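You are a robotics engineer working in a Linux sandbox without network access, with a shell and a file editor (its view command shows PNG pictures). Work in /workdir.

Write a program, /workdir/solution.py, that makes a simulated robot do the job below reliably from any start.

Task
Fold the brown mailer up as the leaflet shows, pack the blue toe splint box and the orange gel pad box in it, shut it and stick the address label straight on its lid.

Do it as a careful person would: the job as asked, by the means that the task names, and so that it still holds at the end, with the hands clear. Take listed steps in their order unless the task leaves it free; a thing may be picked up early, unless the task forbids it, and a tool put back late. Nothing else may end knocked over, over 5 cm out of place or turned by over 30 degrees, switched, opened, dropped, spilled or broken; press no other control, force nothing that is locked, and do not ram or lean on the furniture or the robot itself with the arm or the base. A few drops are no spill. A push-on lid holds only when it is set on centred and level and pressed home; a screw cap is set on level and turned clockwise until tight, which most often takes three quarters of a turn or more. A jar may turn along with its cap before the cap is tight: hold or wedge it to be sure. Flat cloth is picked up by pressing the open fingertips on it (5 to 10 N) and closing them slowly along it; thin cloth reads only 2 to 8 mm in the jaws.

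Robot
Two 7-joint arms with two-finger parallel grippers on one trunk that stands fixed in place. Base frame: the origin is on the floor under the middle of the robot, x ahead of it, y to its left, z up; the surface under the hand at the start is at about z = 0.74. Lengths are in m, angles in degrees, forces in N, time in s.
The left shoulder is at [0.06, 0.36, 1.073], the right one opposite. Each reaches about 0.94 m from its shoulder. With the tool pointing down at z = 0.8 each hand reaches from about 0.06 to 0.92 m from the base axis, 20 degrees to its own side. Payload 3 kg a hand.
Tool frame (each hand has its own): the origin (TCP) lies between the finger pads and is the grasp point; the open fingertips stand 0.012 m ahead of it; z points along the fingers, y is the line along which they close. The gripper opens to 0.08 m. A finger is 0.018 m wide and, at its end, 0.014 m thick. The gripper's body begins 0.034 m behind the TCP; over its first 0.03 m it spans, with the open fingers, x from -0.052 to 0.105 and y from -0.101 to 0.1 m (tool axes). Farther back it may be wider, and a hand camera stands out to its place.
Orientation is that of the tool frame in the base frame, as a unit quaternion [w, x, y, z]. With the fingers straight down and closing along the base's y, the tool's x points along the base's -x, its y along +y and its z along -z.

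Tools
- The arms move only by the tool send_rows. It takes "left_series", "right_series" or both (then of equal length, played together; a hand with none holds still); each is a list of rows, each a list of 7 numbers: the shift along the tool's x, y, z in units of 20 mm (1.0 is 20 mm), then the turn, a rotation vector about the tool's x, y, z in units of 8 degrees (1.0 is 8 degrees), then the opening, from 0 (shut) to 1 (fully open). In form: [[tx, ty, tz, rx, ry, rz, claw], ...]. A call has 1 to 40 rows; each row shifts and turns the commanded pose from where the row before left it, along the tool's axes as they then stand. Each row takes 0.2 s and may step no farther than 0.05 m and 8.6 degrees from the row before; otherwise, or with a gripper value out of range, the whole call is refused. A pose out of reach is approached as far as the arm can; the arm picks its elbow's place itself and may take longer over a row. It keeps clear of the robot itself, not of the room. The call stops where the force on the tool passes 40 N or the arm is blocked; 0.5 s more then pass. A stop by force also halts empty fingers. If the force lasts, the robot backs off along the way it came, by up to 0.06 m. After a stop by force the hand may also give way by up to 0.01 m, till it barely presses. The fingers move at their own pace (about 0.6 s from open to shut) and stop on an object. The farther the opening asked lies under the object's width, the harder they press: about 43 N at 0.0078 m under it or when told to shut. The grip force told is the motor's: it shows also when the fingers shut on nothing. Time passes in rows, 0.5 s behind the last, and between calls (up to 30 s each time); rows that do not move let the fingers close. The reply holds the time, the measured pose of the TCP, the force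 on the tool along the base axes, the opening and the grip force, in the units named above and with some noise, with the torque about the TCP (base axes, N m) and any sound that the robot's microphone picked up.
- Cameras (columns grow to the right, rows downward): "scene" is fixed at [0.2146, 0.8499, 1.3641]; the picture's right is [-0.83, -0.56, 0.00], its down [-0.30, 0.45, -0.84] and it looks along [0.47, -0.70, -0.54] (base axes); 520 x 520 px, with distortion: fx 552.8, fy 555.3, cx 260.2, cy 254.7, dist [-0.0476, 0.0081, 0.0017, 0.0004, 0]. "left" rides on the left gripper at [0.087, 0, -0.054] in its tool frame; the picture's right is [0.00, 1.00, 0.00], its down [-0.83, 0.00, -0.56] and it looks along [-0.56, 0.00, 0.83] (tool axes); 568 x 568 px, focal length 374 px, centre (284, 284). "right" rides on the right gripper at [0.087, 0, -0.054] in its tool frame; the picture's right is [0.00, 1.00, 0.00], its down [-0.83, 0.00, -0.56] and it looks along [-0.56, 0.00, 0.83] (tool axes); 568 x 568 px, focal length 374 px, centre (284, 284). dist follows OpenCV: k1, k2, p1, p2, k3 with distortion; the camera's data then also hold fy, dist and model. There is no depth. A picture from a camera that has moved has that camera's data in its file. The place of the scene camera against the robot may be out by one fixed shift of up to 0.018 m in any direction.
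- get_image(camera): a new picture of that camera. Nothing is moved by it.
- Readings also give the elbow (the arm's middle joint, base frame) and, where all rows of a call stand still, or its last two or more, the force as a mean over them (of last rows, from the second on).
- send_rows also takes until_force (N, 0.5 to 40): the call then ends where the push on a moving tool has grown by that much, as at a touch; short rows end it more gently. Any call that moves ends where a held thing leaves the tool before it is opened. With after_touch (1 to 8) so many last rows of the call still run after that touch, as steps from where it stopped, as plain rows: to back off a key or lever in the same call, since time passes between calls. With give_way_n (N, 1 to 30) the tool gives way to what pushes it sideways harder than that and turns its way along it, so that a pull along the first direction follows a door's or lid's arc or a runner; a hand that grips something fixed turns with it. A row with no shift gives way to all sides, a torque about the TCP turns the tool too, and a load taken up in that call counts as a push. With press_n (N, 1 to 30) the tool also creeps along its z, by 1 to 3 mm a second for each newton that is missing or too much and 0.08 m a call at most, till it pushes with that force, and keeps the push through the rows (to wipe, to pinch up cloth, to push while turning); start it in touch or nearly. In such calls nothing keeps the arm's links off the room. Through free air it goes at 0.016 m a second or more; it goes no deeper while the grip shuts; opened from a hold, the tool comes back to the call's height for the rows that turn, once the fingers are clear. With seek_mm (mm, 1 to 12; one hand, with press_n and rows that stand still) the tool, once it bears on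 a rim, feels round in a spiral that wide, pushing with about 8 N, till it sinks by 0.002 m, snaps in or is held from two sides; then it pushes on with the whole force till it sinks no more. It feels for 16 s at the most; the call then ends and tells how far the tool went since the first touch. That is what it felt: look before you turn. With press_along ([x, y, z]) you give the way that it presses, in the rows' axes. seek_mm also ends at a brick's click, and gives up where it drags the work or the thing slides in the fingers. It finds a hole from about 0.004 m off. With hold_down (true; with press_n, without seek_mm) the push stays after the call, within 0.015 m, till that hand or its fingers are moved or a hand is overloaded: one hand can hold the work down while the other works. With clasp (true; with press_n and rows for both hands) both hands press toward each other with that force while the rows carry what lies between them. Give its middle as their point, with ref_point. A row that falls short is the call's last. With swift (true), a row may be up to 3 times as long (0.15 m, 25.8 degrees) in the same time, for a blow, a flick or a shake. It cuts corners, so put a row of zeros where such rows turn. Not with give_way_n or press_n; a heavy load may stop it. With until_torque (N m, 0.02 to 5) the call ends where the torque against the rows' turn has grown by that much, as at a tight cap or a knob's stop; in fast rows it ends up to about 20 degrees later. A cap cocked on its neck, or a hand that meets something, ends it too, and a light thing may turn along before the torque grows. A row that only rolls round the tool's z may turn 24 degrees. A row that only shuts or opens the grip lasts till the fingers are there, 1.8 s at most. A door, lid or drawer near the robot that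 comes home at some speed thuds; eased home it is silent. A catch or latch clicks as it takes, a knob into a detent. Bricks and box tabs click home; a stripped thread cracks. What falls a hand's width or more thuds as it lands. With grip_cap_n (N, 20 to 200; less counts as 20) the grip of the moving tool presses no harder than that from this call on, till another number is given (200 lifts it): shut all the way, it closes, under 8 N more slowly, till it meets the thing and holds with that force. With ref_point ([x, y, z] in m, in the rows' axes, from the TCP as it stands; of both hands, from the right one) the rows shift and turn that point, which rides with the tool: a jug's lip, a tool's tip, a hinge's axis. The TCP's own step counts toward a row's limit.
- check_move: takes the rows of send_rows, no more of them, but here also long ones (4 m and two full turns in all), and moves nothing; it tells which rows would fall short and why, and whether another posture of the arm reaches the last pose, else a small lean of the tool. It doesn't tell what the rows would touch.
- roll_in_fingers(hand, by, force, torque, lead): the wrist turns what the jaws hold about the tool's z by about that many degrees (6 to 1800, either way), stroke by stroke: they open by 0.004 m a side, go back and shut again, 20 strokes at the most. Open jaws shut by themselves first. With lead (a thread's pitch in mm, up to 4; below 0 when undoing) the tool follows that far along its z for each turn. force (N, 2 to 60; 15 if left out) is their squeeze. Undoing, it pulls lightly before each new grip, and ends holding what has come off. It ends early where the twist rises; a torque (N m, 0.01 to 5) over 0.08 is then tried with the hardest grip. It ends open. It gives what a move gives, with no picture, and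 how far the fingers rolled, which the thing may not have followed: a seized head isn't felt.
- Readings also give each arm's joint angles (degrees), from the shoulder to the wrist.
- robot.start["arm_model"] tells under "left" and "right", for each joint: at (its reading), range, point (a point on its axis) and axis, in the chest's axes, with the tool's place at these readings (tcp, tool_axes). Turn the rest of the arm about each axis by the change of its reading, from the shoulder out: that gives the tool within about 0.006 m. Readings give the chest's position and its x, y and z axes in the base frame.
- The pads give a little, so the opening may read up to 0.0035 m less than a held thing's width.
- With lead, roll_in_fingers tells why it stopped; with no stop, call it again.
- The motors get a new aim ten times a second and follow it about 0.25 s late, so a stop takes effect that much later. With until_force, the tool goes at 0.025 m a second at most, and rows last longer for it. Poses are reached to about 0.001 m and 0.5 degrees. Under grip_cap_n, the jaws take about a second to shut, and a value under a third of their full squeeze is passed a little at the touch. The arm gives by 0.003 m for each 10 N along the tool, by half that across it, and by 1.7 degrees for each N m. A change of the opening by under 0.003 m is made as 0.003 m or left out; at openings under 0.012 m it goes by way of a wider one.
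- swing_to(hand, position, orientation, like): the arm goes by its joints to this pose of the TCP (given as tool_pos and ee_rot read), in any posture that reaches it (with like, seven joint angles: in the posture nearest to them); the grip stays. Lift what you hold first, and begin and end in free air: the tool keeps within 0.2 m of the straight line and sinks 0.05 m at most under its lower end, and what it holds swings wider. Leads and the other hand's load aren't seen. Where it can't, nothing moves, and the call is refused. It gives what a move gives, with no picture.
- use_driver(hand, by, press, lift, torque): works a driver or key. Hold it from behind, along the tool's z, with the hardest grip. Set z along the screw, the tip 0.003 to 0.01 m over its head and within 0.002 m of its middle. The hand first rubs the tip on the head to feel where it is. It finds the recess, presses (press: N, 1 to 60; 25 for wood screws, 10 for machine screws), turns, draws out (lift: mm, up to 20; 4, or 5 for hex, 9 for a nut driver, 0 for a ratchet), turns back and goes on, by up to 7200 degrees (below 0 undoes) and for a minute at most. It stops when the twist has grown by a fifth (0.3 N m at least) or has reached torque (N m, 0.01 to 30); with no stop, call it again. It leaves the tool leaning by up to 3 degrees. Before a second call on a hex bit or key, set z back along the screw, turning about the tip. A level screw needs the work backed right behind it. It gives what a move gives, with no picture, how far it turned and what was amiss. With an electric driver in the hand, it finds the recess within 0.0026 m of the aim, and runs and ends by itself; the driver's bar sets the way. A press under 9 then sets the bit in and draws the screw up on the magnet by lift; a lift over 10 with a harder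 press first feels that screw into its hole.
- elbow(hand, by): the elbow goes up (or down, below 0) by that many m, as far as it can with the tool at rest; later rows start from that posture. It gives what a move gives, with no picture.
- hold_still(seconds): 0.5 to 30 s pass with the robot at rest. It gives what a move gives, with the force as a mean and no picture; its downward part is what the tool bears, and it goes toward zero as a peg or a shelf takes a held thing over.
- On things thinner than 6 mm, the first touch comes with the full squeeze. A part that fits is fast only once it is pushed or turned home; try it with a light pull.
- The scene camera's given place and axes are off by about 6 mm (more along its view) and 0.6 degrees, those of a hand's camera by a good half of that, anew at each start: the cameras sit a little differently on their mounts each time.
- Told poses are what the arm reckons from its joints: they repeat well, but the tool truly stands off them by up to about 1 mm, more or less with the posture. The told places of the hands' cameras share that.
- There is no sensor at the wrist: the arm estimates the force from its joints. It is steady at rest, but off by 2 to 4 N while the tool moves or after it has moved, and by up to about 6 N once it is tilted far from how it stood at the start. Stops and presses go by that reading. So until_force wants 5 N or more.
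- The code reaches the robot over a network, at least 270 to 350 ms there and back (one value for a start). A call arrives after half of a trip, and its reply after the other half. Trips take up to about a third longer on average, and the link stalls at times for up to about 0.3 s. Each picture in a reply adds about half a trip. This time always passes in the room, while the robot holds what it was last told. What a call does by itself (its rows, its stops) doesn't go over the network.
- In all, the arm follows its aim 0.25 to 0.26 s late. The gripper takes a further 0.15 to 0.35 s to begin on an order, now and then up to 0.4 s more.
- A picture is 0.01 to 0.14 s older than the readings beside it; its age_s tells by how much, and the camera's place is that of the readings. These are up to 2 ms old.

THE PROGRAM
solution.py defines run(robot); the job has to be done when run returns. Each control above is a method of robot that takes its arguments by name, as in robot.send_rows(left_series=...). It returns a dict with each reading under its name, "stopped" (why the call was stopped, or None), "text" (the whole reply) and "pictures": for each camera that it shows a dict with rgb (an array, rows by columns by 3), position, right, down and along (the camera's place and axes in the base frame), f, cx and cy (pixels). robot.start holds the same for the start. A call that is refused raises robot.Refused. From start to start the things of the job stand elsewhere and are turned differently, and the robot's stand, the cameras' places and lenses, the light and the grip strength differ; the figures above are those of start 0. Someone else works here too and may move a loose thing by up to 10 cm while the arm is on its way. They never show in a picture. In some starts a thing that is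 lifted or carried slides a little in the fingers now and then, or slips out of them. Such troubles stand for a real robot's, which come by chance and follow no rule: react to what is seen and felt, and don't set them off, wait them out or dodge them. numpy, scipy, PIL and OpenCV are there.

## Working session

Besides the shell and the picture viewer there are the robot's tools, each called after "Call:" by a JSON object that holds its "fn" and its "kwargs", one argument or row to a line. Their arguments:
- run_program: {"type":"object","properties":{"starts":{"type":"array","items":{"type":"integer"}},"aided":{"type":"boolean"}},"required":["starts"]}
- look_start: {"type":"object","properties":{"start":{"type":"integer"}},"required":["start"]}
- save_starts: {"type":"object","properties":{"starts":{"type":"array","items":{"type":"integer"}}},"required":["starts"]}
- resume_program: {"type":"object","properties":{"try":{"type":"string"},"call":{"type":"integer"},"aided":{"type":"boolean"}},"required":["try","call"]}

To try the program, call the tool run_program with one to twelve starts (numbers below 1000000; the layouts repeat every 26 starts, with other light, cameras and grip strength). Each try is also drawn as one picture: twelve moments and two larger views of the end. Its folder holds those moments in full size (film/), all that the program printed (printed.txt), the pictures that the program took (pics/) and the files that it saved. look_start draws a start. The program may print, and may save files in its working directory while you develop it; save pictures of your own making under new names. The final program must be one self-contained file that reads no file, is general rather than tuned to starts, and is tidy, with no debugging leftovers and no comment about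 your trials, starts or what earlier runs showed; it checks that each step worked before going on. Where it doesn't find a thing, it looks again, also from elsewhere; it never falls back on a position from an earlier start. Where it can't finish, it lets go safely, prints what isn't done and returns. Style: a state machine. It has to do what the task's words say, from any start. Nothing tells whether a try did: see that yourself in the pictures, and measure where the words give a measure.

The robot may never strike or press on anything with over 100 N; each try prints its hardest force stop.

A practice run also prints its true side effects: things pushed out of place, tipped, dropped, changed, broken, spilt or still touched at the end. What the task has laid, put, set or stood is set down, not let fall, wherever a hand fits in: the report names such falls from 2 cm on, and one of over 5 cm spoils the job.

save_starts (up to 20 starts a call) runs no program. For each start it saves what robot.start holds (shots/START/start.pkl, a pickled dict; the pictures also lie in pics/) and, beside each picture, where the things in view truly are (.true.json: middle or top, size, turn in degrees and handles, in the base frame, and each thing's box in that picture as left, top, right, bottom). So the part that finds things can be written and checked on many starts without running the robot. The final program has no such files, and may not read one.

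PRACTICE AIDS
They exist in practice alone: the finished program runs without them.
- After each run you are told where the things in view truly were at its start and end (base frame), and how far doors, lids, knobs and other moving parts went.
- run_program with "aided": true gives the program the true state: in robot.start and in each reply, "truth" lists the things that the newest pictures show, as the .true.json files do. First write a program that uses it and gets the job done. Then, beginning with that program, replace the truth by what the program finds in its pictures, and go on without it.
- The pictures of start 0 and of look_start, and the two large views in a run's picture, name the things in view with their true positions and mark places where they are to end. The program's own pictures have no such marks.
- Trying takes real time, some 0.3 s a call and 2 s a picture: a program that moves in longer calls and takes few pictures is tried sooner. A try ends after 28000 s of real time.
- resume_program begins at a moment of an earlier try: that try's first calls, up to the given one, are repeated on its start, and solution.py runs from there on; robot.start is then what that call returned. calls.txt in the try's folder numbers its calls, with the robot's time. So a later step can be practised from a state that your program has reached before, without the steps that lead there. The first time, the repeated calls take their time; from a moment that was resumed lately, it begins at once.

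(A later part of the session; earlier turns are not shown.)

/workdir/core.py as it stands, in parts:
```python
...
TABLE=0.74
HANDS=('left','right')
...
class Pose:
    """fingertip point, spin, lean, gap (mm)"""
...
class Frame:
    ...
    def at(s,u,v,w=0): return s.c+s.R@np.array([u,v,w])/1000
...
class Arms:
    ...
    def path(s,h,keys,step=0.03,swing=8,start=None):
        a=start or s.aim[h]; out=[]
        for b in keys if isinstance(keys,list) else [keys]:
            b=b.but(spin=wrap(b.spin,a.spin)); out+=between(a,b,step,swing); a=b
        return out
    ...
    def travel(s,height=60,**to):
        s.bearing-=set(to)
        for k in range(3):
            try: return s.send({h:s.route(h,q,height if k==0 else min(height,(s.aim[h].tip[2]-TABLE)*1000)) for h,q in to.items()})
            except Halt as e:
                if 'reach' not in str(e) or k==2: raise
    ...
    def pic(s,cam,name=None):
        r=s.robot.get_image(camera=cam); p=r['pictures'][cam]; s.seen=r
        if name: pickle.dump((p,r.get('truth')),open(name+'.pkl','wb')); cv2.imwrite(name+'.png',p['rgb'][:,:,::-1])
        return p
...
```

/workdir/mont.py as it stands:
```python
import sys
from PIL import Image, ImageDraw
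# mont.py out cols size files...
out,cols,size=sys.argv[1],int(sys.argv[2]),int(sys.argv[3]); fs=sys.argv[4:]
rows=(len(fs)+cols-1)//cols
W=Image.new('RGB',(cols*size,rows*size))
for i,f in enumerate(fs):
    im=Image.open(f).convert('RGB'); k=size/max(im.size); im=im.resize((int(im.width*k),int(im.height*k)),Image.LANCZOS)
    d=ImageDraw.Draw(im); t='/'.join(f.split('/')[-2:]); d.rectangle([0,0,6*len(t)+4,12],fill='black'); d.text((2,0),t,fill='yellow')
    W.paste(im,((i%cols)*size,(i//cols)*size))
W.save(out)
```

```bash
cd /workdir && python3 -c "
import pickle
s=pickle.load(open('shots/3/start.pkl','rb'))
print(s.keys())
p=s['pictures']['left']; print({k:(v if k!='rgb' else v.shape) for k,v in p.items()})
p=s['pictures']['scene']; print({k:(v if k!='rgb' else v.shape) for k,v in p.items()})
print(s['text'][:1500])
"; ls runs | wc -l; ls runs/*/*.pkl | wc -l; ls runs/*/pics | head -30
```

```text
dict_keys(['stopped', 'text', 'time', 'left_tool_pos', 'left_ee_rot', 'left_force', 'left_moment', 'left_opening', 'left_grasp_force', 'left_joint angles', 'left_elbow', 'right_tool_pos', 'right_ee_rot', 'right_force', 'right_moment', 'right_opening', 'right_grasp_force', 'right_joint angles', 'right_elbow', 'chest position', 'chest axes', 'pictures', 'arm_model'])
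{'position': array([0.4256, 0.2297, 1.0321]), 'right': array([7.e-04, 1.e+00, 7.e-04]), 'down': array([ 0.8279, -0.0009,  0.5609]), 'along': array([ 5.609e-01,  2.000e-04, -8.279e-01]), 'f': 373.7, 'cx': 284.0, 'cy': 284.0, 'age_s': 0.044, 'rgb': (568, 568, 3)}
{'position': array([ 0.3401, -0.7517,  1.3599]), 'right': array([ 0.9415, -0.337 ,  0.    ]), 'down': array([-0.191 , -0.5335, -0.824 ]), 'along': array([ 0.2777,  0.7758, -0.5666]), 'f': 457.6, 'cx': 260.2, 'cy': 254.7, 'fy': 459.6, 'dist': array([-0.0476,  0.0081,  0.0017,  0.0004,  0.    ]), 'model': 'radial', 'age_s': 0.024, 'rgb': (520, 520, 3)}
time: 0.0
left_tool_pos: [0.5116, 0.2295, 0.9788]
left_ee_rot: [0.0, 0.0, 1.0, 0.0]
left_force: [0.0, 0.0, 0.0]
left_moment: [0.0, 0.0, 0.0]
left_opening: 0.0799
left_grasp_force: 0.0
left_joint angles: [9.4, -5.8, 6.7, 140.2, 0.9, 45.6, 15.4]
left_elbow: [0.107, 0.3419, 1.3961]
right_tool_pos: [0.6694, -0.1555, 1.0156]
right_ee_rot: [0.0, 0.0, 1.0, 0.0]
right_force: [0.0, 0.0, 0.0]
right_moment: [0.0, 0.0, 0.0]
right_opening: 0.0799
right_grasp_force: 0.1
right_joint angles: [14.2, 19.2, 4.9, 101.1, -1.8, 59.8, 19.7]
right_elbow: [0.2341, -0.3089, 1.345]
chest position: [-0.0, -0.0001, 1.0731]
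chest axes: [[1.0, 0.0, 0.0], [0.0, 1.0, 0.0], [0.0, 0.0, 1.0]]
64
81
runs/002_start0/pics:
000_left.json
000_left.png
000_right.json
000_right.png
000_scene.json
000_scene.png
004_left.json
004_left.png
006_left.json
006_left.png
009_left.json
009_left.png
011_left.json
011_left.png
014_left.json
014_left.png
016_left.json
016_left.png
019_left.json
019_left.png
023_right.json
023_right.png
025_right.json
025_right.png

runs/003_start4/pics:
000_left.json
000_left.png
000_right.json
```

```bash
cd /workdir && cat > solution.py <<'EOF'
import sys; sys.path.insert(0,'/workdir')
from ops import *
def run(robot):
    A=Arms(robot); data=[]; truth={}
    def see(*hs):
        for h in hs:
            p=A.pic(h); data.append((h,p,{k:A.seen[k] for k in A.seen if k.startswith(('left_','right_'))}))
            for t in A.seen['truth']: truth[t['name']]=t
    for t in robot.start['truth']: truth[t['name']]=t
    P=lambda x,y,s,z=0.27: Pose((x,y,TABLE+z),s,gap=80)
    A.travel(200,left=P(0.45,0.35,0),right=P(0.45,-0.2,0)); see(*HANDS)
    m=truth['brown mailer']; c=Frame(m['centre'],m['yaw']).at(0,80)
    x=np.clip(c[0],0.5,0.62); y=c[1]
    A.travel(200,left=P(x,y+0.14,-90),right=P(x,y-0.14,90)); see(*HANDS)
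    A.travel(200,left=P(0.68,y+0.15,-150,0.2),right=P(0.68,y-0.15,150,0.2)); see(*HANDS)
    A.travel(200,left=P(0.45,y+0.15,-25,0.18),right=P(0.45,y-0.15,25,0.18)); see(*HANDS)
    A.travel(200,left=P(0.6,0.33,60),right=P(0.6,-0.15,-60)); see(*HANDS)
    for n in ('blue toe splint box','orange gel pad box'):
        g=truth[n]['centre']; f=truth['address label']['centre']
        A.travel(200,left=P(g[0]-0.04,g[1],0,0.13),right=P(f[0]-0.03,f[1],0 if n[0]=='b' else 90,0.2)); see(*HANDS)
    pickle.dump((data,truth),open('survey.pkl','wb'))
EOF
```

```text
(no output)
```

Call:
{"fn": "run_program", "kwargs": {
  "starts": [0,1],
  "aided": true
}}

```text
start 0: the program ran to its end; ended at 30 s after 21 calls; force stops 0; side effects: none; picture: runs/066_start0/film.png
truly, at the start (base frame, m): brown mailer middle [0.694, 0.113, 0.741], turned 80.0 degrees; blue toe splint box middle [0.656, 0.538, 0.749], turned -137.0 degrees; brown mailer inside top [0.69, 0.114, 0.743], turned 80.0 degrees; orange gel pad box middle [0.532, 0.385, 0.748], turned 79.0 degrees; address label middle [0.759, -0.125, 0.815], turned -103.0 degrees; label feeder middle [0.801, -0.135, 0.777], turned -103.0 degrees; brown mailer left inner wall middle [0.661, -0.075, 0.741], turned to 0.0 degrees (shut 90.0, open 0.0); brown mailer left wall top middle [0.666, -0.042, 0.741], turned to 0.0 degrees (shut 90.0, open 0.0); brown mailer left outer wall middle [0.672, -0.009, 0.741], turned to -0.0 degrees (shut 90.0, open 0.0); brown mailer left front ear middle [0.758, -0.015, 0.741], turned to -0.0 degrees (shut 90.0, open 0.0); brown mailer left back ear middle [0.59, 0.015, 0.741], turned to 0.0 degrees (shut 90.0, open 0.0); brown mailer right lid wing middle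 [0.542, 0.247, 0.741], turned to 0.0 degrees (shut 90.0, open 0.0); brown mailer tuck flap middle [0.444, 0.158, 0.741], turned to -0.0 degrees (shut 90.0, open 0.0); brown mailer lid middle [0.524, 0.144, 0.741], turned to -0.0 degrees (shut 90.0, open 0.0); brown mailer left lid wing middle [0.505, 0.041, 0.741], turned to 0.0 degrees (shut 90.0, open 0.0); brown mailer right back ear middle [0.63, 0.242, 0.741], turned to 0.0 degrees (shut 90.0, open 0.0)
truly, at the end (base frame, m): brown mailer middle [0.694, 0.113, 0.741], turned 80.0 degrees; blue toe splint box middle [0.656, 0.538, 0.749], turned -137.0 degrees; brown mailer inside top [0.69, 0.114, 0.743], turned 80.0 degrees; orange gel pad box middle [0.532, 0.385, 0.748], turned 79.0 degrees; address label middle [0.759, -0.125, 0.815], turned -103.0 degrees; label feeder middle [0.801, -0.135, 0.777], turned -103.0 degrees; brown mailer right lid wing middle [0.542, 0.247, 0.741], turned to 0.0 degrees (shut 90.0, open 0.0); brown mailer left inner wall middle [0.661, -0.075, 0.741], turned to 0.0 degrees (shut 90.0, open 0.0); brown mailer left wall top middle [0.666, -0.042, 0.741], turned to 0.0 degrees (shut 90.0, open 0.0); brown mailer left front ear middle [0.758, -0.015, 0.741], turned to -0.0 degrees (shut 90.0, open 0.0); brown mailer right back ear middle [0.63, 0.242, 0.741], turned to 0.0 degrees (shut 90.0, open 0.0); brown mailer left outer wall middle [0.672, -0.009, 0.741], turned to -0.0 degrees (shut 90.0, open 0.0); brown mailer tuck flap middle [0.444, 0.158, 0.741], turned to -0.0 degrees (shut 90.0, open 0.0); brown mailer lid middle [0.524, 0.144, 0.741], turned to -0.0 degrees (shut 90.0, open 0.0); brown mailer right inner wall middle [0.728, 0.302, 0.741], turned to 0.0 degrees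 (shut 90.0, open 0.0); brown mailer left back ear middle [0.59, 0.015, 0.741], turned to 0.0 degrees (shut 90.0, open 0.0)
truly, parts that move: brown mailer left inner wall turns from 90 (shut) to 0 (open) degrees: 0 at the start, 0 to 0 on the way, 0 at the end; brown mailer left wall top turns from 90 (shut) to 0 (open) degrees: 0 at the start, 0 to 0 on the way, 0 at the end; brown mailer left outer wall turns from 90 (shut) to 0 (open) degrees: -0 at the start, -0 to -0 on the way, -0 at the end; brown mailer left front ear turns from 90 (shut) to 0 (open) degrees: -0 at the start, -0 to -0 on the way, -0 at the end; brown mailer left back ear turns from 90 (shut) to 0 (open) degrees: 0 at the start, 0 to 0 on the way, 0 at the end; brown mailer right lid wing turns from 90 (shut) to 0 (open) degrees: 0 at the start, 0 to 0 on the way, 0 at the end; brown mailer tuck flap turns from 90 (shut) to 0 (open) degrees: -0 at the start, -0 to -0 on the way, -0 at the end; brown mailer lid turns from 90 (shut) to 0 (open) degrees: -0 at the start, -0 to -0 on the way, -0 at the end

start 1: the program ran to its end; ended at 28 s after 21 calls; force stops 0; side effects: none; picture: runs/066_start1/film.png
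truly, at the start (base frame, m): brown mailer middle [0.643, 0.233, 0.741], turned -163.0 degrees; blue toe splint box middle [0.581, 0.517, 0.749], turned -83.0 degrees; brown mailer inside top [0.644, 0.229, 0.743], turned -163.0 degrees; orange gel pad box middle [0.679, 0.519, 0.748], turned -63.0 degrees; address label middle [0.515, -0.281, 0.815], turned -116.0 degrees; brown mailer right lid wing middle [0.594, 0.036, 0.741], turned to 0.0 degrees (shut 90.0, open 0.0); brown mailer right front ear middle [0.508, 0.281, 0.741], turned to -0.0 degrees (shut 90.0, open 0.0); brown mailer right back ear middle [0.559, 0.117, 0.741], turned to 0.0 degrees (shut 90.0, open 0.0); brown mailer front wall middle [0.618, 0.315, 0.741], turned to 0.0 degrees (shut 90.0, open 0.0); brown mailer lid middle [0.694, 0.068, 0.741], turned to -0.0 degrees (shut 90.0, open 0.0); brown mailer tuck flap middle [0.718, -0.01, 0.741], turned to -0.0 degrees (shut 90.0, open 0.0); brown mailer right wall top middle [0.492, 0.186, 0.741], turned to 0.0 degrees (shut 90.0, open 0.0); brown mailer right inner wall middle [0.461, 0.176, 0.741], turned to 0.0 degrees (shut 90.0, open 0.0); brown mailer right outer wall middle [0.525, 0.196, 0.741], turned to -0.0 degrees (shut 90.0, open 0.0); brown mailer back wall middle [0.669, 0.149, 0.741], turned to -0.0 degrees (shut 90.0, open 0.0); brown mailer left front ear middle [0.728, 0.348, 0.741], turned to -0.0 degrees (shut 90.0, open 0.0)
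truly, at the end (base frame, m): brown mailer middle [0.643, 0.233, 0.741], turned -163.0 degrees; blue toe splint box middle [0.581, 0.517, 0.749], turned -83.0 degrees; brown mailer inside top [0.644, 0.229, 0.743], turned -163.0 degrees; orange gel pad box middle [0.679, 0.519, 0.748], turned -63.0 degrees; address label middle [0.515, -0.281, 0.815], turned -116.0 degrees; label feeder middle [0.554, -0.3, 0.777], turned -116.0 degrees; brown mailer left front ear middle [0.728, 0.348, 0.741], turned to -0.0 degrees (shut 90.0, open 0.0); brown mailer front wall middle [0.618, 0.315, 0.741], turned to 0.0 degrees (shut 90.0, open 0.0); brown mailer right front ear middle [0.508, 0.281, 0.741], turned to -0.0 degrees (shut 90.0, open 0.0); brown mailer left outer wall middle [0.762, 0.269, 0.741], turned to -0.0 degrees (shut 90.0, open 0.0); brown mailer left wall top middle [0.794, 0.279, 0.741], turned to 0.0 degrees (shut 90.0, open 0.0); brown mailer left inner wall middle [0.826, 0.289, 0.741], turned to 0.0 degrees (shut 90.0, open 0.0); brown mailer right outer wall middle [0.525, 0.196, 0.741], turned to -0.0 degrees (shut 90.0, open 0.0); brown mailer right wall top middle [0.492, 0.186, 0.741], turned to 0.0 degrees (shut 90.0, open 0.0); brown mailer right lid wing middle [0.594, 0.036, 0.741], turned to 0.0 degrees (shut 90.0, open 0.0); brown mailer back wall middle [0.669, 0.149, 0.741], turned to -0.0 degrees (shut 90.0, open 0.0)
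truly, parts that move: brown mailer right lid wing turns from 90 (shut) to 0 (open) degrees: 0 at the start, 0 to 0 on the way, 0 at the end; brown mailer right front ear turns from 90 (shut) to 0 (open) degrees: -0 at the start, -0 to -0 on the way, -0 at the end; brown mailer right back ear turns from 90 (shut) to 0 (open) degrees: 0 at the start, 0 to 0 on the way, 0 at the end; brown mailer front wall turns from 90 (shut) to 0 (open) degrees: 0 at the start, 0 to 0 on the way, 0 at the end; brown mailer lid turns from 90 (shut) to 0 (open) degrees: -0 at the start, -0 to -0 on the way, -0 at the end; brown mailer tuck flap turns from 90 (shut) to 0 (open) degrees: -0 at the start, -0 to -0 on the way, -0 at the end; brown mailer right wall top turns from 90 (shut) to 0 (open) degrees: 0 at the start, 0 to 0 on the way, 0 at the end; brown mailer right inner wall turns from 90 (shut) to 0 (open) degrees: 0 at the start, 0 to 0 on the way, 0 at the end
```

```bash
cd /workdir && python3 mont.py tmp/a.png 5 380 $(ls runs/066_start0/pics/*.png | grep -v 000_) | tail -1
```

```text
(no output)
```

View /workdir/tmp/a.png

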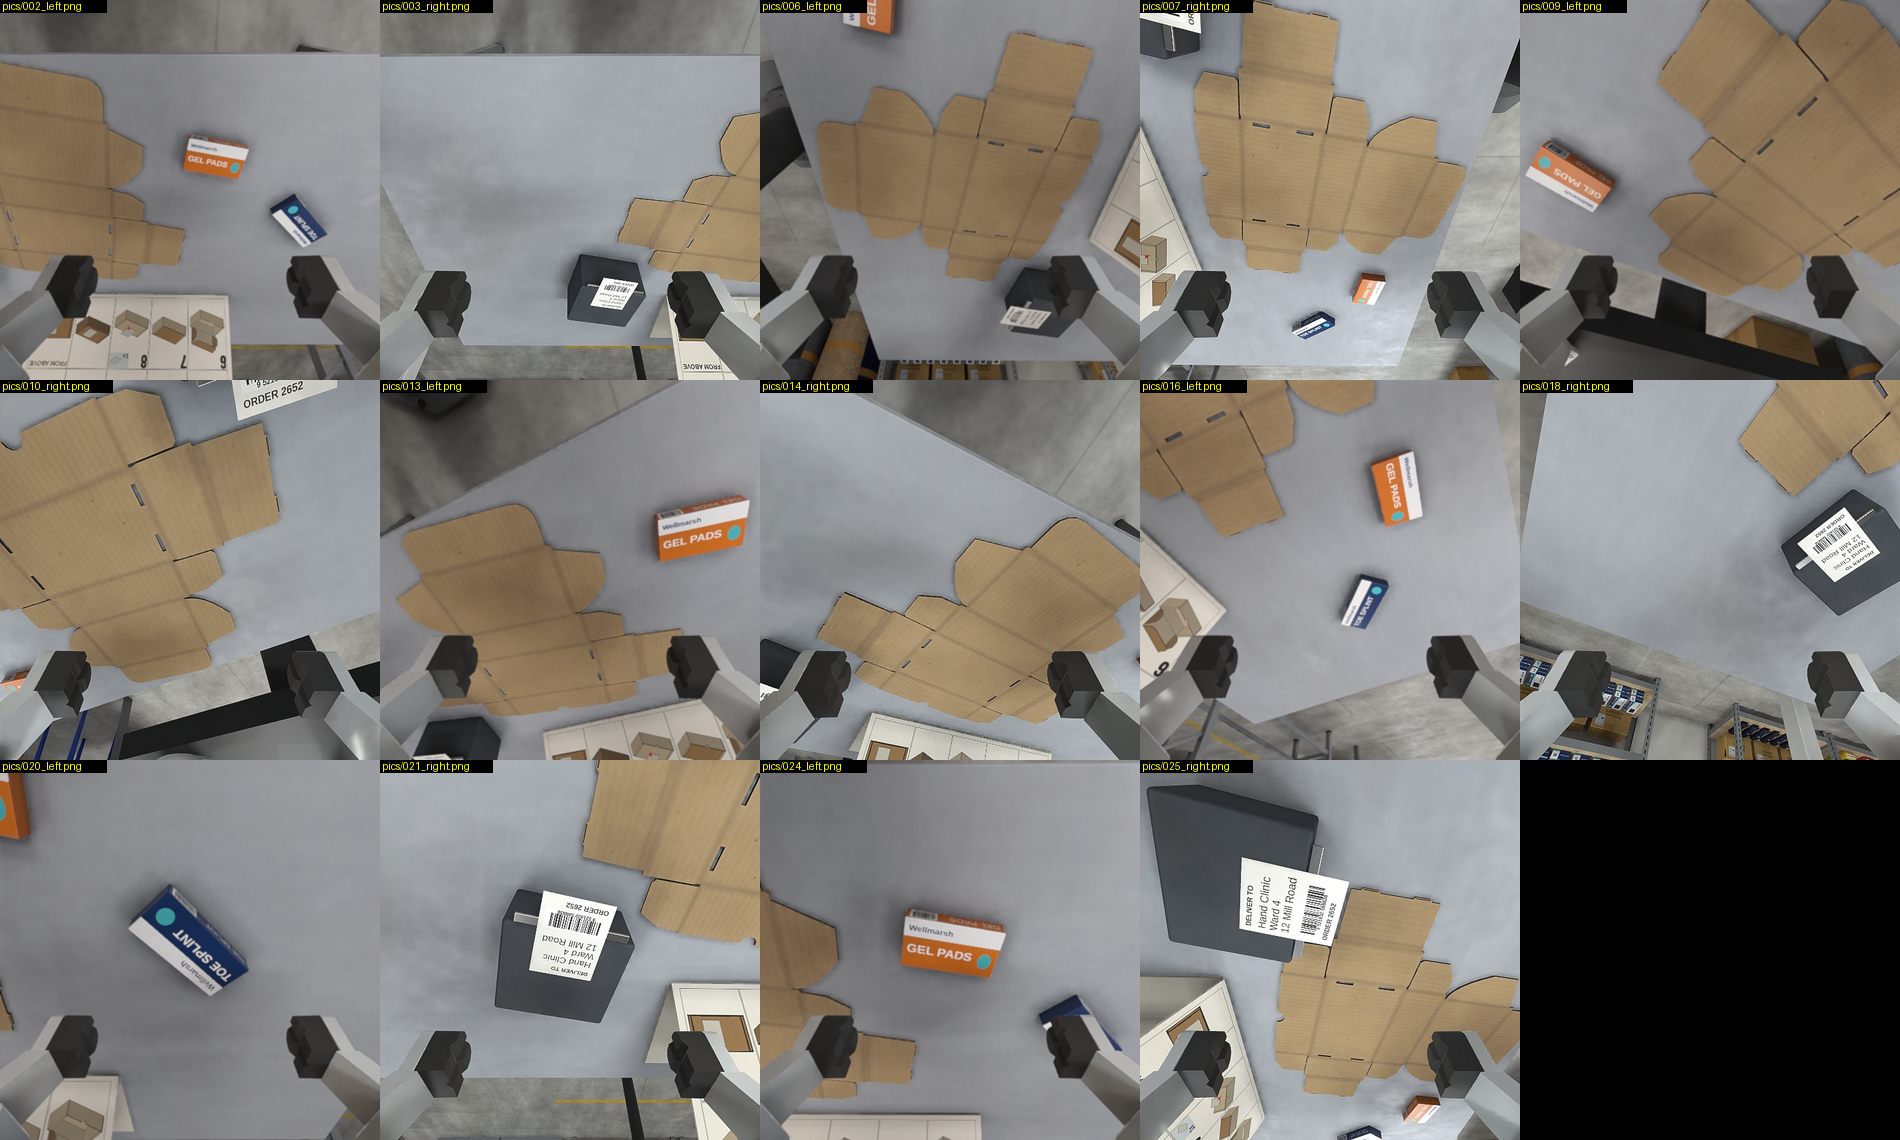

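Call:
{"fn": "run_program", "kwargs": {
  "starts": [2,3,4,5,6,7,8,9,10,11,12],
  "aided": true
}}

```text
start 2: the program ran to its end; ended at 31 s after 21 calls; force stops 0; side effects: none; picture: runs/067_start2/film.png
truly, at the start (base frame, m): brown mailer middle [0.518, 0.101, 0.741], turned -105.0 degrees; blue toe splint box middle [0.509, 0.435, 0.749], turned -101.0 degrees; brown mailer inside top [0.522, 0.1, 0.743], turned -105.0 degrees; orange gel pad box middle [0.677, 0.452, 0.748], turned 94.0 degrees; address label middle [0.557, -0.299, 0.815], turned -86.0 degrees; brown mailer right lid wing middle [0.658, -0.046, 0.741], turned to 0.0 degrees (shut 90.0, open 0.0); brown mailer right back ear middle [0.571, -0.033, 0.741], turned to 0.0 degrees (shut 90.0, open 0.0); brown mailer left inner wall middle [0.568, 0.285, 0.741], turned to 0.0 degrees (shut 90.0, open 0.0); brown mailer lid middle [0.685, 0.055, 0.741], turned to -0.0 degrees (shut 90.0, open 0.0); brown mailer back wall middle [0.602, 0.078, 0.741], turned to -0.0 degrees (shut 90.0, open 0.0); brown mailer left wall top middle [0.56, 0.253, 0.741], turned to 0.0 degrees (shut 90.0, open 0.0); brown mailer left front ear middle [0.466, 0.234, 0.741], turned to -0.0 degrees (shut 90.0, open 0.0); brown mailer tuck flap middle [0.763, 0.034, 0.741], turned to -0.0 degrees (shut 90.0, open 0.0); brown mailer left outer wall middle [0.551, 0.22, 0.741], turned to -0.0 degrees (shut 90.0, open 0.0); brown mailer right outer wall middle [0.486, -0.019, 0.741], turned to -0.0 degrees (shut 90.0, open 0.0); brown mailer right wall top middle [0.477, -0.052, 0.741], turned to 0.0 degrees (shut 90.0, open 0.0)
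truly, at the end (base frame, m): brown mailer middle [0.518, 0.101, 0.741], turned -105.0 degrees; blue toe splint box middle [0.509, 0.435, 0.749], turned -101.0 degrees; brown mailer inside top [0.522, 0.1, 0.743], turned -105.0 degrees; orange gel pad box middle [0.677, 0.452, 0.748], turned 94.0 degrees; address label middle [0.557, -0.299, 0.815], turned -86.0 degrees; label feeder middle [0.6, -0.297, 0.777], turned -86.0 degrees; brown mailer left inner wall middle [0.568, 0.285, 0.741], turned to 0.0 degrees (shut 90.0, open 0.0); brown mailer left wall top middle [0.56, 0.253, 0.741], turned to 0.0 degrees (shut 90.0, open 0.0); brown mailer left outer wall middle [0.551, 0.22, 0.741], turned to -0.0 degrees (shut 90.0, open 0.0); brown mailer left back ear middle [0.631, 0.189, 0.741], turned to 0.0 degrees (shut 90.0, open 0.0); brown mailer right inner wall middle [0.468, -0.084, 0.741], turned to 0.0 degrees (shut 90.0, open 0.0); brown mailer left front ear middle [0.466, 0.234, 0.741], turned to -0.0 degrees (shut 90.0, open 0.0); brown mailer right wall top middle [0.477, -0.052, 0.741], turned to 0.0 degrees (shut 90.0, open 0.0); brown mailer left lid wing middle [0.713, 0.156, 0.741], turned to 0.0 degrees (shut 90.0, open 0.0); brown mailer right back ear middle [0.571, -0.033, 0.741], turned to 0.0 degrees (shut 90.0, open 0.0); brown mailer right outer wall middle [0.486, -0.019, 0.741], turned to -0.0 degrees (shut 90.0, open 0.0)
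truly, parts that move: brown mailer right lid wing turns from 90 (shut) to 0 (open) degrees: 0 at the start, 0 to 0 on the way, 0 at the end; brown mailer right back ear turns from 90 (shut) to 0 (open) degrees: 0 at the start, 0 to 0 on the way, 0 at the end; brown mailer left inner wall turns from 90 (shut) to 0 (open) degrees: 0 at the start, 0 to 0 on the way, 0 at the end; brown mailer lid turns from 90 (shut) to 0 (open) degrees: -0 at the start, -0 to -0 on the way, -0 at the end; brown mailer back wall turns from 90 (shut) to 0 (open) degrees: -0 at the start, -0 to -0 on the way, -0 at the end; brown mailer left wall top turns from 90 (shut) to 0 (open) degrees: 0 at the start, 0 to 0 on the way, 0 at the end; brown mailer left front ear turns from 90 (shut) to 0 (open) degrees: -0 at the start, -0 to -0 on the way, -0 at the end; brown mailer tuck flap turns from 90 (shut) to 0 (open) degrees: -0 at the start, -0 to -0 on the way, -0 at the end

start 3: the program ran to its end; ended at 29 s after 21 calls; force stops 0; side effects: none; picture: runs/067_start3/film.png
truly, at the start (base frame, m): brown mailer middle [0.599, -0.007, 0.741], turned -60.0 degrees; blue toe splint box middle [0.705, 0.279, 0.749], turned 32.0 degrees; brown mailer inside top [0.603, -0.005, 0.743], turned -60.0 degrees; orange gel pad box middle [0.504, 0.389, 0.748], turned -125.0 degrees; address label middle [0.747, -0.354, 0.815], turned -60.0 degrees; brown mailer left inner wall middle [0.504, 0.159, 0.741], turned to 0.0 degrees (shut 90.0, open 0.0); brown mailer left wall top middle [0.521, 0.13, 0.741], turned to 0.0 degrees (shut 90.0, open 0.0); brown mailer left outer wall middle [0.538, 0.101, 0.741], turned to -0.0 degrees (shut 90.0, open 0.0); brown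 mailer right wall top middle [0.678, -0.144, 0.741], turned to 0.0 degrees (shut 90.0, open 0.0); brown mailer right inner wall middle [0.694, -0.173, 0.741], turned to 0.0 degrees (shut 90.0, open 0.0); brown mailer left back ear middle [0.616, 0.135, 0.741], turned to 0.0 degrees (shut 90.0, open 0.0); brown mailer right outer wall middle [0.661, -0.114, 0.741], turned to -0.0 degrees (shut 90.0, open 0.0); brown mailer right front ear middle [0.582, -0.149, 0.741], turned to -0.0 degrees (shut 90.0, open 0.0); brown mailer right back ear middle [0.731, -0.064, 0.741], turned to 0.0 degrees (shut 90.0, open 0.0); brown mailer left front ear middle [0.468, 0.05, 0.741], turned to -0.0 degrees (shut 90.0, open 0.0); brown mailer left lid wing middle [0.698, 0.17, 0.741], turned to 0.0 degrees (shut 90.0, open 0.0)
truly, at the end (base frame, m): brown mailer middle [0.599, -0.007, 0.741], turned -60.0 degrees; blue toe splint box middle [0.705, 0.279, 0.749], turned 32.0 degrees; brown mailer inside top [0.603, -0.005, 0.743], turned -60.0 degrees; orange gel pad box middle [0.504, 0.389, 0.748], turned -125.0 degrees; address label middle [0.747, -0.354, 0.815], turned -60.0 degrees; label feeder middle [0.785, -0.333, 0.777], turned -60.0 degrees; brown mailer left inner wall middle [0.504, 0.159, 0.741], turned to 0.0 degrees (shut 90.0, open 0.0); brown mailer right inner wall middle [0.694, -0.173, 0.741], turned to 0.0 degrees (shut 90.0, open 0.0); brown mailer right wall top middle [0.678, -0.144, 0.741], turned to 0.0 degrees (shut 90.0, open 0.0); brown mailer left wall top middle [0.521, 0.13, 0.741], turned to 0.0 degrees (shut 90.0, open 0.0); brown mailer right front ear middle [0.582, -0.149, 0.741], turned to -0.0 degrees (shut 90.0, open 0.0); brown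 mailer right outer wall middle [0.661, -0.114, 0.741], turned to -0.0 degrees (shut 90.0, open 0.0); brown mailer left back ear middle [0.616, 0.135, 0.741], turned to 0.0 degrees (shut 90.0, open 0.0); brown mailer left outer wall middle [0.538, 0.101, 0.741], turned to -0.0 degrees (shut 90.0, open 0.0); brown mailer left lid wing middle [0.698, 0.17, 0.741], turned to 0.0 degrees (shut 90.0, open 0.0); brown mailer right back ear middle [0.731, -0.064, 0.741], turned to 0.0 degrees (shut 90.0, open 0.0)
truly, parts that move: brown mailer left inner wall turns from 90 (shut) to 0 (open) degrees: 0 at the start, 0 to 0 on the way, 0 at the end; brown mailer left wall top turns from 90 (shut) to 0 (open) degrees: 0 at the start, 0 to 0 on the way, 0 at the end; brown mailer left outer wall turns from 90 (shut) to 0 (open) degrees: -0 at the start, -0 to -0 on the way, -0 at the end; brown mailer right wall top turns from 90 (shut) to 0 (open) degrees: 0 at the start, 0 to 0 on the way, 0 at the end; brown mailer right inner wall turns from 90 (shut) to 0 (open) degrees: 0 at the start, 0 to 0 on the way, 0 at the end; brown mailer left back ear turns from 90 (shut) to 0 (open) degrees: 0 at the start, 0 to 0 on the way, 0 at the end; brown mailer right outer wall turns from 90 (shut) to 0 (open) degrees: -0 at the start, -0 to -0 on the way, -0 at the end; brown mailer right front ear turns from 90 (shut) to 0 (open) degrees: -0 at the start, -0 to -0 on the way, -0 at the end

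start 4: the program ran to its end; ended at 29 s after 21 calls; force stops 0; side effects: none; picture: runs/067_start4/film.png
truly, at the start (base frame, m): brown mailer middle [0.572, -0.092, 0.741], turned -81.0 degrees; blue toe splint box middle [0.551, 0.206, 0.749], turned -96.0 degrees; brown mailer inside top [0.576, -0.091, 0.743], turned -81.0 degrees; orange gel pad box middle [0.777, 0.248, 0.748], turned 157.0 degrees; address label middle [0.65, -0.421, 0.815], turned -107.0 degrees; brown mailer right front ear middle [0.506, -0.218, 0.741], turned to -0.0 degrees (shut 90.0, open 0.0); brown mailer left inner wall middle [0.543, 0.097, 0.741], turned to 0.0 degrees (shut 90.0, open 0.0); brown mailer right outer wall middle [0.592, -0.214, 0.741], turned to -0.0 degrees (shut 90.0, open 0.0); brown mailer right wall top middle [0.597, -0.248, 0.741], turned to 0.0 degrees (shut 90.0, open 0.0); brown mailer right inner wall middle [0.602, -0.281, 0.741], turned to 0.0 degrees (shut 90.0, open 0.0); brown mailer left wall top middle [0.548, 0.064, 0.741], turned to 0.0 degrees (shut 90.0, open 0.0); brown mailer front wall middle [0.487, -0.105, 0.741], turned to 0.0 degrees (shut 90.0, open 0.0); brown mailer left outer wall middle [0.553, 0.031, 0.741], turned to -0.0 degrees (shut 90.0, open 0.0); brown mailer left front ear middle [0.47, 0.009, 0.741], turned to -0.0 degrees (shut 90.0, open 0.0); brown mailer right back ear middle [0.675, -0.192, 0.741], turned to 0.0 degrees (shut 90.0, open 0.0); brown mailer left back ear middle [0.639, 0.035, 0.741], turned to 0.0 degrees (shut 90.0, open 0.0)
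truly, at the end (base frame, m): brown mailer middle [0.572, -0.092, 0.741], turned -81.0 degrees; blue toe splint box middle [0.551, 0.206, 0.749], turned -96.0 degrees; brown mailer inside top [0.576, -0.091, 0.743], turned -81.0 degrees; orange gel pad box middle [0.777, 0.248, 0.748], turned 157.0 degrees; address label middle [0.65, -0.421, 0.815], turned -107.0 degrees; label feeder middle [0.691, -0.434, 0.777], turned -107.0 degrees; brown mailer left lid wing middle [0.727, 0.038, 0.741], turned to 0.0 degrees (shut 90.0, open 0.0); brown mailer right inner wall middle [0.602, -0.281, 0.741], turned to 0.0 degrees (shut 90.0, open 0.0); brown mailer left back ear middle [0.639, 0.035, 0.741], turned to 0.0 degrees (shut 90.0, open 0.0); brown mailer right wall top middle [0.597, -0.248, 0.741], turned to 0.0 degrees (shut 90.0, open 0.0); brown mailer left inner wall middle [0.543, 0.097, 0.741], turned to 0.0 degrees (shut 90.0, open 0.0); brown mailer right outer wall middle [0.592, -0.214, 0.741], turned to -0.0 degrees (shut 90.0, open 0.0); brown mailer left wall top middle [0.548, 0.064, 0.741], turned to 0.0 degrees (shut 90.0, open 0.0); brown mailer right front ear middle [0.506, -0.218, 0.741], turned to -0.0 degrees (shut 90.0, open 0.0); brown mailer right back ear middle [0.675, -0.192, 0.741], turned to 0.0 degrees (shut 90.0, open 0.0); brown mailer left outer wall middle [0.553, 0.031, 0.741], turned to -0.0 degrees (shut 90.0, open 0.0)
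truly, parts that move: brown mailer right front ear turns from 90 (shut) to 0 (open) degrees: -0 at the start, -0 to -0 on the way, -0 at the end; brown mailer left inner wall turns from 90 (shut) to 0 (open) degrees: 0 at the start, 0 to 0 on the way, 0 at the end; brown mailer right outer wall turns from 90 (shut) to 0 (open) degrees: -0 at the start, -0 to -0 on the way, -0 at the end; brown mailer right wall top turns from 90 (shut) to 0 (open) degrees: 0 at the start, 0 to 0 on the way, 0 at the end; brown mailer right inner wall turns from 90 (shut) to 0 (open) degrees: 0 at the start, 0 to 0 on the way, 0 at the end; brown mailer left wall top turns from 90 (shut) to 0 (open) degrees: 0 at the start, 0 to 0 on the way, 0 at the end; brown mailer front wall turns from 90 (shut) to 0 (open) degrees: 0 at the start, 0 to 0 on the way, 0 at the end; brown mailer left outer wall turns from 90 (shut) to 0 (open) degrees: -0 at the start, -0 to -0 on the way, -0 at the end

start 5: the program ran to its end; ended at 29 s after 21 calls; force stops 0; side effects: none; picture: runs/067_start5/film.png
truly, at the start (base frame, m): brown mailer middle [0.534, 0.105, 0.741], turned -126.0 degrees; blue toe splint box middle [0.542, 0.38, 0.749], turned -178.0 degrees; brown mailer inside top [0.537, 0.103, 0.743], turned -126.0 degrees; orange gel pad box middle [0.688, 0.383, 0.748], turned -164.0 degrees; address label middle [0.567, -0.317, 0.815], turned -54.0 degrees; brown mailer right back ear middle [0.536, -0.038, 0.741], turned to 0.0 degrees (shut 90.0, open 0.0); brown mailer right lid wing middle [0.613, -0.081, 0.741], turned to 0.0 degrees (shut 90.0, open 0.0); label feeder middle [0.602, -0.292, 0.777], turned -54.0 degrees; brown mailer right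 inner wall middle [0.422, -0.05, 0.741], turned to 0.0 degrees (shut 90.0, open 0.0); brown mailer right wall top middle [0.442, -0.023, 0.741], turned to 0.0 degrees (shut 90.0, open 0.0); brown mailer right outer wall middle [0.461, 0.005, 0.741], turned to -0.0 degrees (shut 90.0, open 0.0); brown mailer lid middle [0.674, 0.004, 0.741], turned to -0.0 degrees (shut 90.0, open 0.0); brown mailer back wall middle [0.605, 0.054, 0.741], turned to -0.0 degrees (shut 90.0, open 0.0); brown mailer left front ear middle [0.532, 0.248, 0.741], turned to -0.0 degrees (shut 90.0, open 0.0); brown mailer tuck flap middle [0.74, -0.044, 0.741], turned to -0.0 degrees (shut 90.0, open 0.0); brown mailer right front ear middle [0.397, 0.062, 0.741], turned to -0.0 degrees (shut 90.0, open 0.0)
truly, at the end (base frame, m): brown mailer middle [0.534, 0.105, 0.741], turned -126.0 degrees; blue toe splint box middle [0.542, 0.38, 0.749], turned -178.0 degrees; brown mailer inside top [0.537, 0.103, 0.743], turned -126.0 degrees; orange gel pad box middle [0.688, 0.383, 0.748], turned -164.0 degrees; address label middle [0.567, -0.317, 0.815], turned -54.0 degrees; brown mailer left inner wall middle [0.646, 0.26, 0.741], turned to 0.0 degrees (shut 90.0, open 0.0); label feeder middle [0.602, -0.292, 0.777], turned -54.0 degrees; brown mailer left wall top middle [0.626, 0.233, 0.741], turned to 0.0 degrees (shut 90.0, open 0.0); brown mailer left front ear middle [0.532, 0.248, 0.741], turned to -0.0 degrees (shut 90.0, open 0.0); brown mailer left outer wall middle [0.607, 0.206, 0.741], turned to -0.0 degrees (shut 90.0, open 0.0); brown mailer left back ear middle [0.671, 0.148, 0.741], turned to 0.0 degrees (shut 90.0, open 0.0); brown mailer front wall middle [0.464, 0.156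, 0.741], turned to 0.0 degrees (shut 90.0, open 0.0); brown mailer right lid wing middle [0.613, -0.081, 0.741], turned to 0.0 degrees (shut 90.0, open 0.0); brown mailer left lid wing middle [0.736, 0.089, 0.741], turned to 0.0 degrees (shut 90.0, open 0.0); brown mailer right back ear middle [0.536, -0.038, 0.741], turned to 0.0 degrees (shut 90.0, open 0.0); brown mailer right inner wall middle [0.422, -0.05, 0.741], turned to 0.0 degrees (shut 90.0, open 0.0)
truly, parts that move: brown mailer right back ear turns from 90 (shut) to 0 (open) degrees: 0 at the start, 0 to 0 on the way, 0 at the end; brown mailer right lid wing turns from 90 (shut) to 0 (open) degrees: 0 at the start, 0 to 0 on the way, 0 at the end; brown mailer right inner wall turns from 90 (shut) to 0 (open) degrees: 0 at the start, 0 to 0 on the way, 0 at the end; brown mailer right wall top turns from 90 (shut) to 0 (open) degrees: 0 at the start, 0 to 0 on the way, 0 at the end; brown mailer right outer wall turns from 90 (shut) to 0 (open) degrees: -0 at the start, -0 to -0 on the way, -0 at the end; brown mailer lid turns from 90 (shut) to 0 (open) degrees: -0 at the start, -0 to -0 on the way, -0 at the end; brown mailer back wall turns from 90 (shut) to 0 (open) degrees: -0 at the start, -0 to -0 on the way, -0 at the end; brown mailer left front ear turns from 90 (shut) to 0 (open) degrees: -0 at the start, -0 to -0 on the way, -0 at the end

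start 6: the program ran to its end; ended at 29 s after 21 calls; force stops 0; side effects: none; picture: runs/067_start6/film.png
truly, at the start (base frame, m): brown mailer middle [0.719, 0.047, 0.741], turned 95.0 degrees; blue toe splint box middle [0.546, 0.271, 0.749], turned -33.0 degrees; brown mailer inside top [0.715, 0.046, 0.743], turned 95.0 degrees; orange gel pad box middle [0.773, 0.339, 0.748], turned 51.0 degrees; address label middle [0.73, -0.329, 0.815], turned -58.0 degrees; brown mailer left lid wing middle [0.555, -0.072, 0.741], turned to 0.0 degrees (shut 90.0, open 0.0); brown mailer left back ear middle [0.643, -0.075, 0.741], turned to 0.0 degrees (shut 90.0, open 0.0); brown mailer left inner wall middle [0.735, -0.144, 0.741], turned to 0.0 degrees (shut 90.0, open 0.0); brown mailer left wall top middle [0.732, -0.111, 0.741], turned to 0.0 degrees (shut 90.0, open 0.0); brown mailer left outer wall middle [0.729, -0.077, 0.741], turned to -0.0 degrees (shut 90.0, open 0.0); brown mailer lid middle [0.547, 0.032, 0.741], turned to -0.0 degrees (shut 90.0, open 0.0); label feeder middle [0.766, -0.306, 0.777], turned -58.0 degrees; brown mailer tuck flap middle [0.466, 0.025, 0.741], turned to -0.0 degrees (shut 90.0, open 0.0); brown mailer right lid wing middle [0.538, 0.136, 0.741], turned to 0.0 degrees (shut 90.0, open 0.0); brown mailer back wall middle [0.632, 0.039, 0.741], turned to -0.0 degrees (shut 90.0, open 0.0); brown mailer right back ear middle [0.624, 0.154, 0.741], turned to 0.0 degrees (shut 90.0, open 0.0)
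truly, at the end (base frame, m): brown mailer middle [0.719, 0.047, 0.741], turned 95.0 degrees; blue toe splint box middle [0.546, 0.271, 0.749], turned -33.0 degrees; brown mailer inside top [0.715, 0.046, 0.743], turned 95.0 degrees; orange gel pad box middle [0.773, 0.339, 0.748], turned 51.0 degrees; address label middle [0.73, -0.329, 0.815], turned -58.0 degrees; brown mailer right inner wall middle [0.703, 0.237, 0.741], turned to 0.0 degrees (shut 90.0, open 0.0); label feeder middle [0.766, -0.306, 0.777], turned -58.0 degrees; brown mailer right wall top middle [0.706, 0.204, 0.741], turned to 0.0 degrees (shut 90.0, open 0.0); brown mailer right outer wall middle [0.709, 0.17, 0.741], turned to -0.0 degrees (shut 90.0, open 0.0); brown mailer right front ear middle [0.795, 0.168, 0.741], turned to -0.0 degrees (shut 90.0, open 0.0); brown mailer right back ear middle [0.624, 0.154, 0.741], turned to 0.0 degrees (shut 90.0, open 0.0); brown mailer left inner wall middle [0.735, -0.144, 0.741], turned to 0.0 degrees (shut 90.0, open 0.0); brown mailer left wall top middle [0.732, -0.111, 0.741], turned to 0.0 degrees (shut 90.0, open 0.0); brown mailer right lid wing middle [0.538, 0.136, 0.741], turned to 0.0 degrees (shut 90.0, open 0.0); brown mailer front wall middle [0.805, 0.054, 0.741], turned to 0.0 degrees (shut 90.0, open 0.0); brown mailer left outer wall middle [0.729, -0.077, 0.741], turned to -0.0 degrees (shut 90.0, open 0.0)
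truly, parts that move: brown mailer left lid wing turns from 90 (shut) to 0 (open) degrees: 0 at the start, 0 to 0 on the way, 0 at the end; brown mailer left back ear turns from 90 (shut) to 0 (open) degrees: 0 at the start, 0 to 0 on the way, 0 at the end; brown mailer left inner wall turns from 90 (shut) to 0 (open) degrees: 0 at the start, 0 to 0 on the way, 0 at the end; brown mailer left wall top turns from 90 (shut) to 0 (open) degrees: 0 at the start, 0 to 0 on the way, 0 at the end; brown mailer left outer wall turns from 90 (shut) to 0 (open) degrees: -0 at the start, -0 to -0 on the way, -0 at the end; brown mailer lid turns from 90 (shut) to 0 (open) degrees: -0 at the start, -0 to -0 on the way, -0 at the end; brown mailer tuck flap turns from 90 (shut) to 0 (open) degrees: -0 at the start, -0 to -0 on the way, -0 at the end; brown mailer right lid wing turns from 90 (shut) to 0 (open) degrees: 0 at the start, 0 to 0 on the way, 0 at the end

start 7: the program ran to its end; ended at 30 s after 21 calls; force stops 0; side effects: none; picture: runs/067_start7/film.png
truly, at the start (base frame, m): brown mailer middle [0.639, 0.002, 0.741], turned -8.0 degrees; blue toe splint box middle [0.618, 0.373, 0.749], turned 10.0 degrees; brown mailer inside top [0.639, 0.006, 0.743], turned -8.0 degrees; orange gel pad box middle [0.491, 0.326, 0.748], turned 107.0 degrees; address label middle [0.516, -0.268, 0.815], turned -118.0 degrees; brown mailer front wall middle [0.627, -0.083, 0.741], turned to 0.0 degrees (shut 90.0, open 0.0); brown mailer right front ear middle [0.741, -0.099, 0.741], turned to -0.0 degrees (shut 90.0, open 0.0); label feeder middle [0.555, -0.288, 0.777], turned -118.0 degrees; brown mailer left front ear middle [0.513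, -0.066, 0.741], turned to -0.0 degrees (shut 90.0, open 0.0); brown mailer right outer wall middle [0.762, -0.015, 0.741], turned to -0.0 degrees (shut 90.0, open 0.0); brown mailer left lid wing middle [0.56, 0.189, 0.741], turned to 0.0 degrees (shut 90.0, open 0.0); brown mailer left outer wall middle [0.516, 0.02, 0.741], turned to -0.0 degrees (shut 90.0, open 0.0); brown mailer right wall top middle [0.795, -0.02, 0.741], turned to 0.0 degrees (shut 90.0, open 0.0); brown mailer tuck flap middle [0.675, 0.254, 0.741], turned to -0.0 degrees (shut 90.0, open 0.0); brown mailer lid middle [0.663, 0.173, 0.741], turned to -0.0 degrees (shut 90.0, open 0.0); brown mailer back wall middle [0.651, 0.089, 0.741], turned to -0.0 degrees (shut 90.0, open 0.0)
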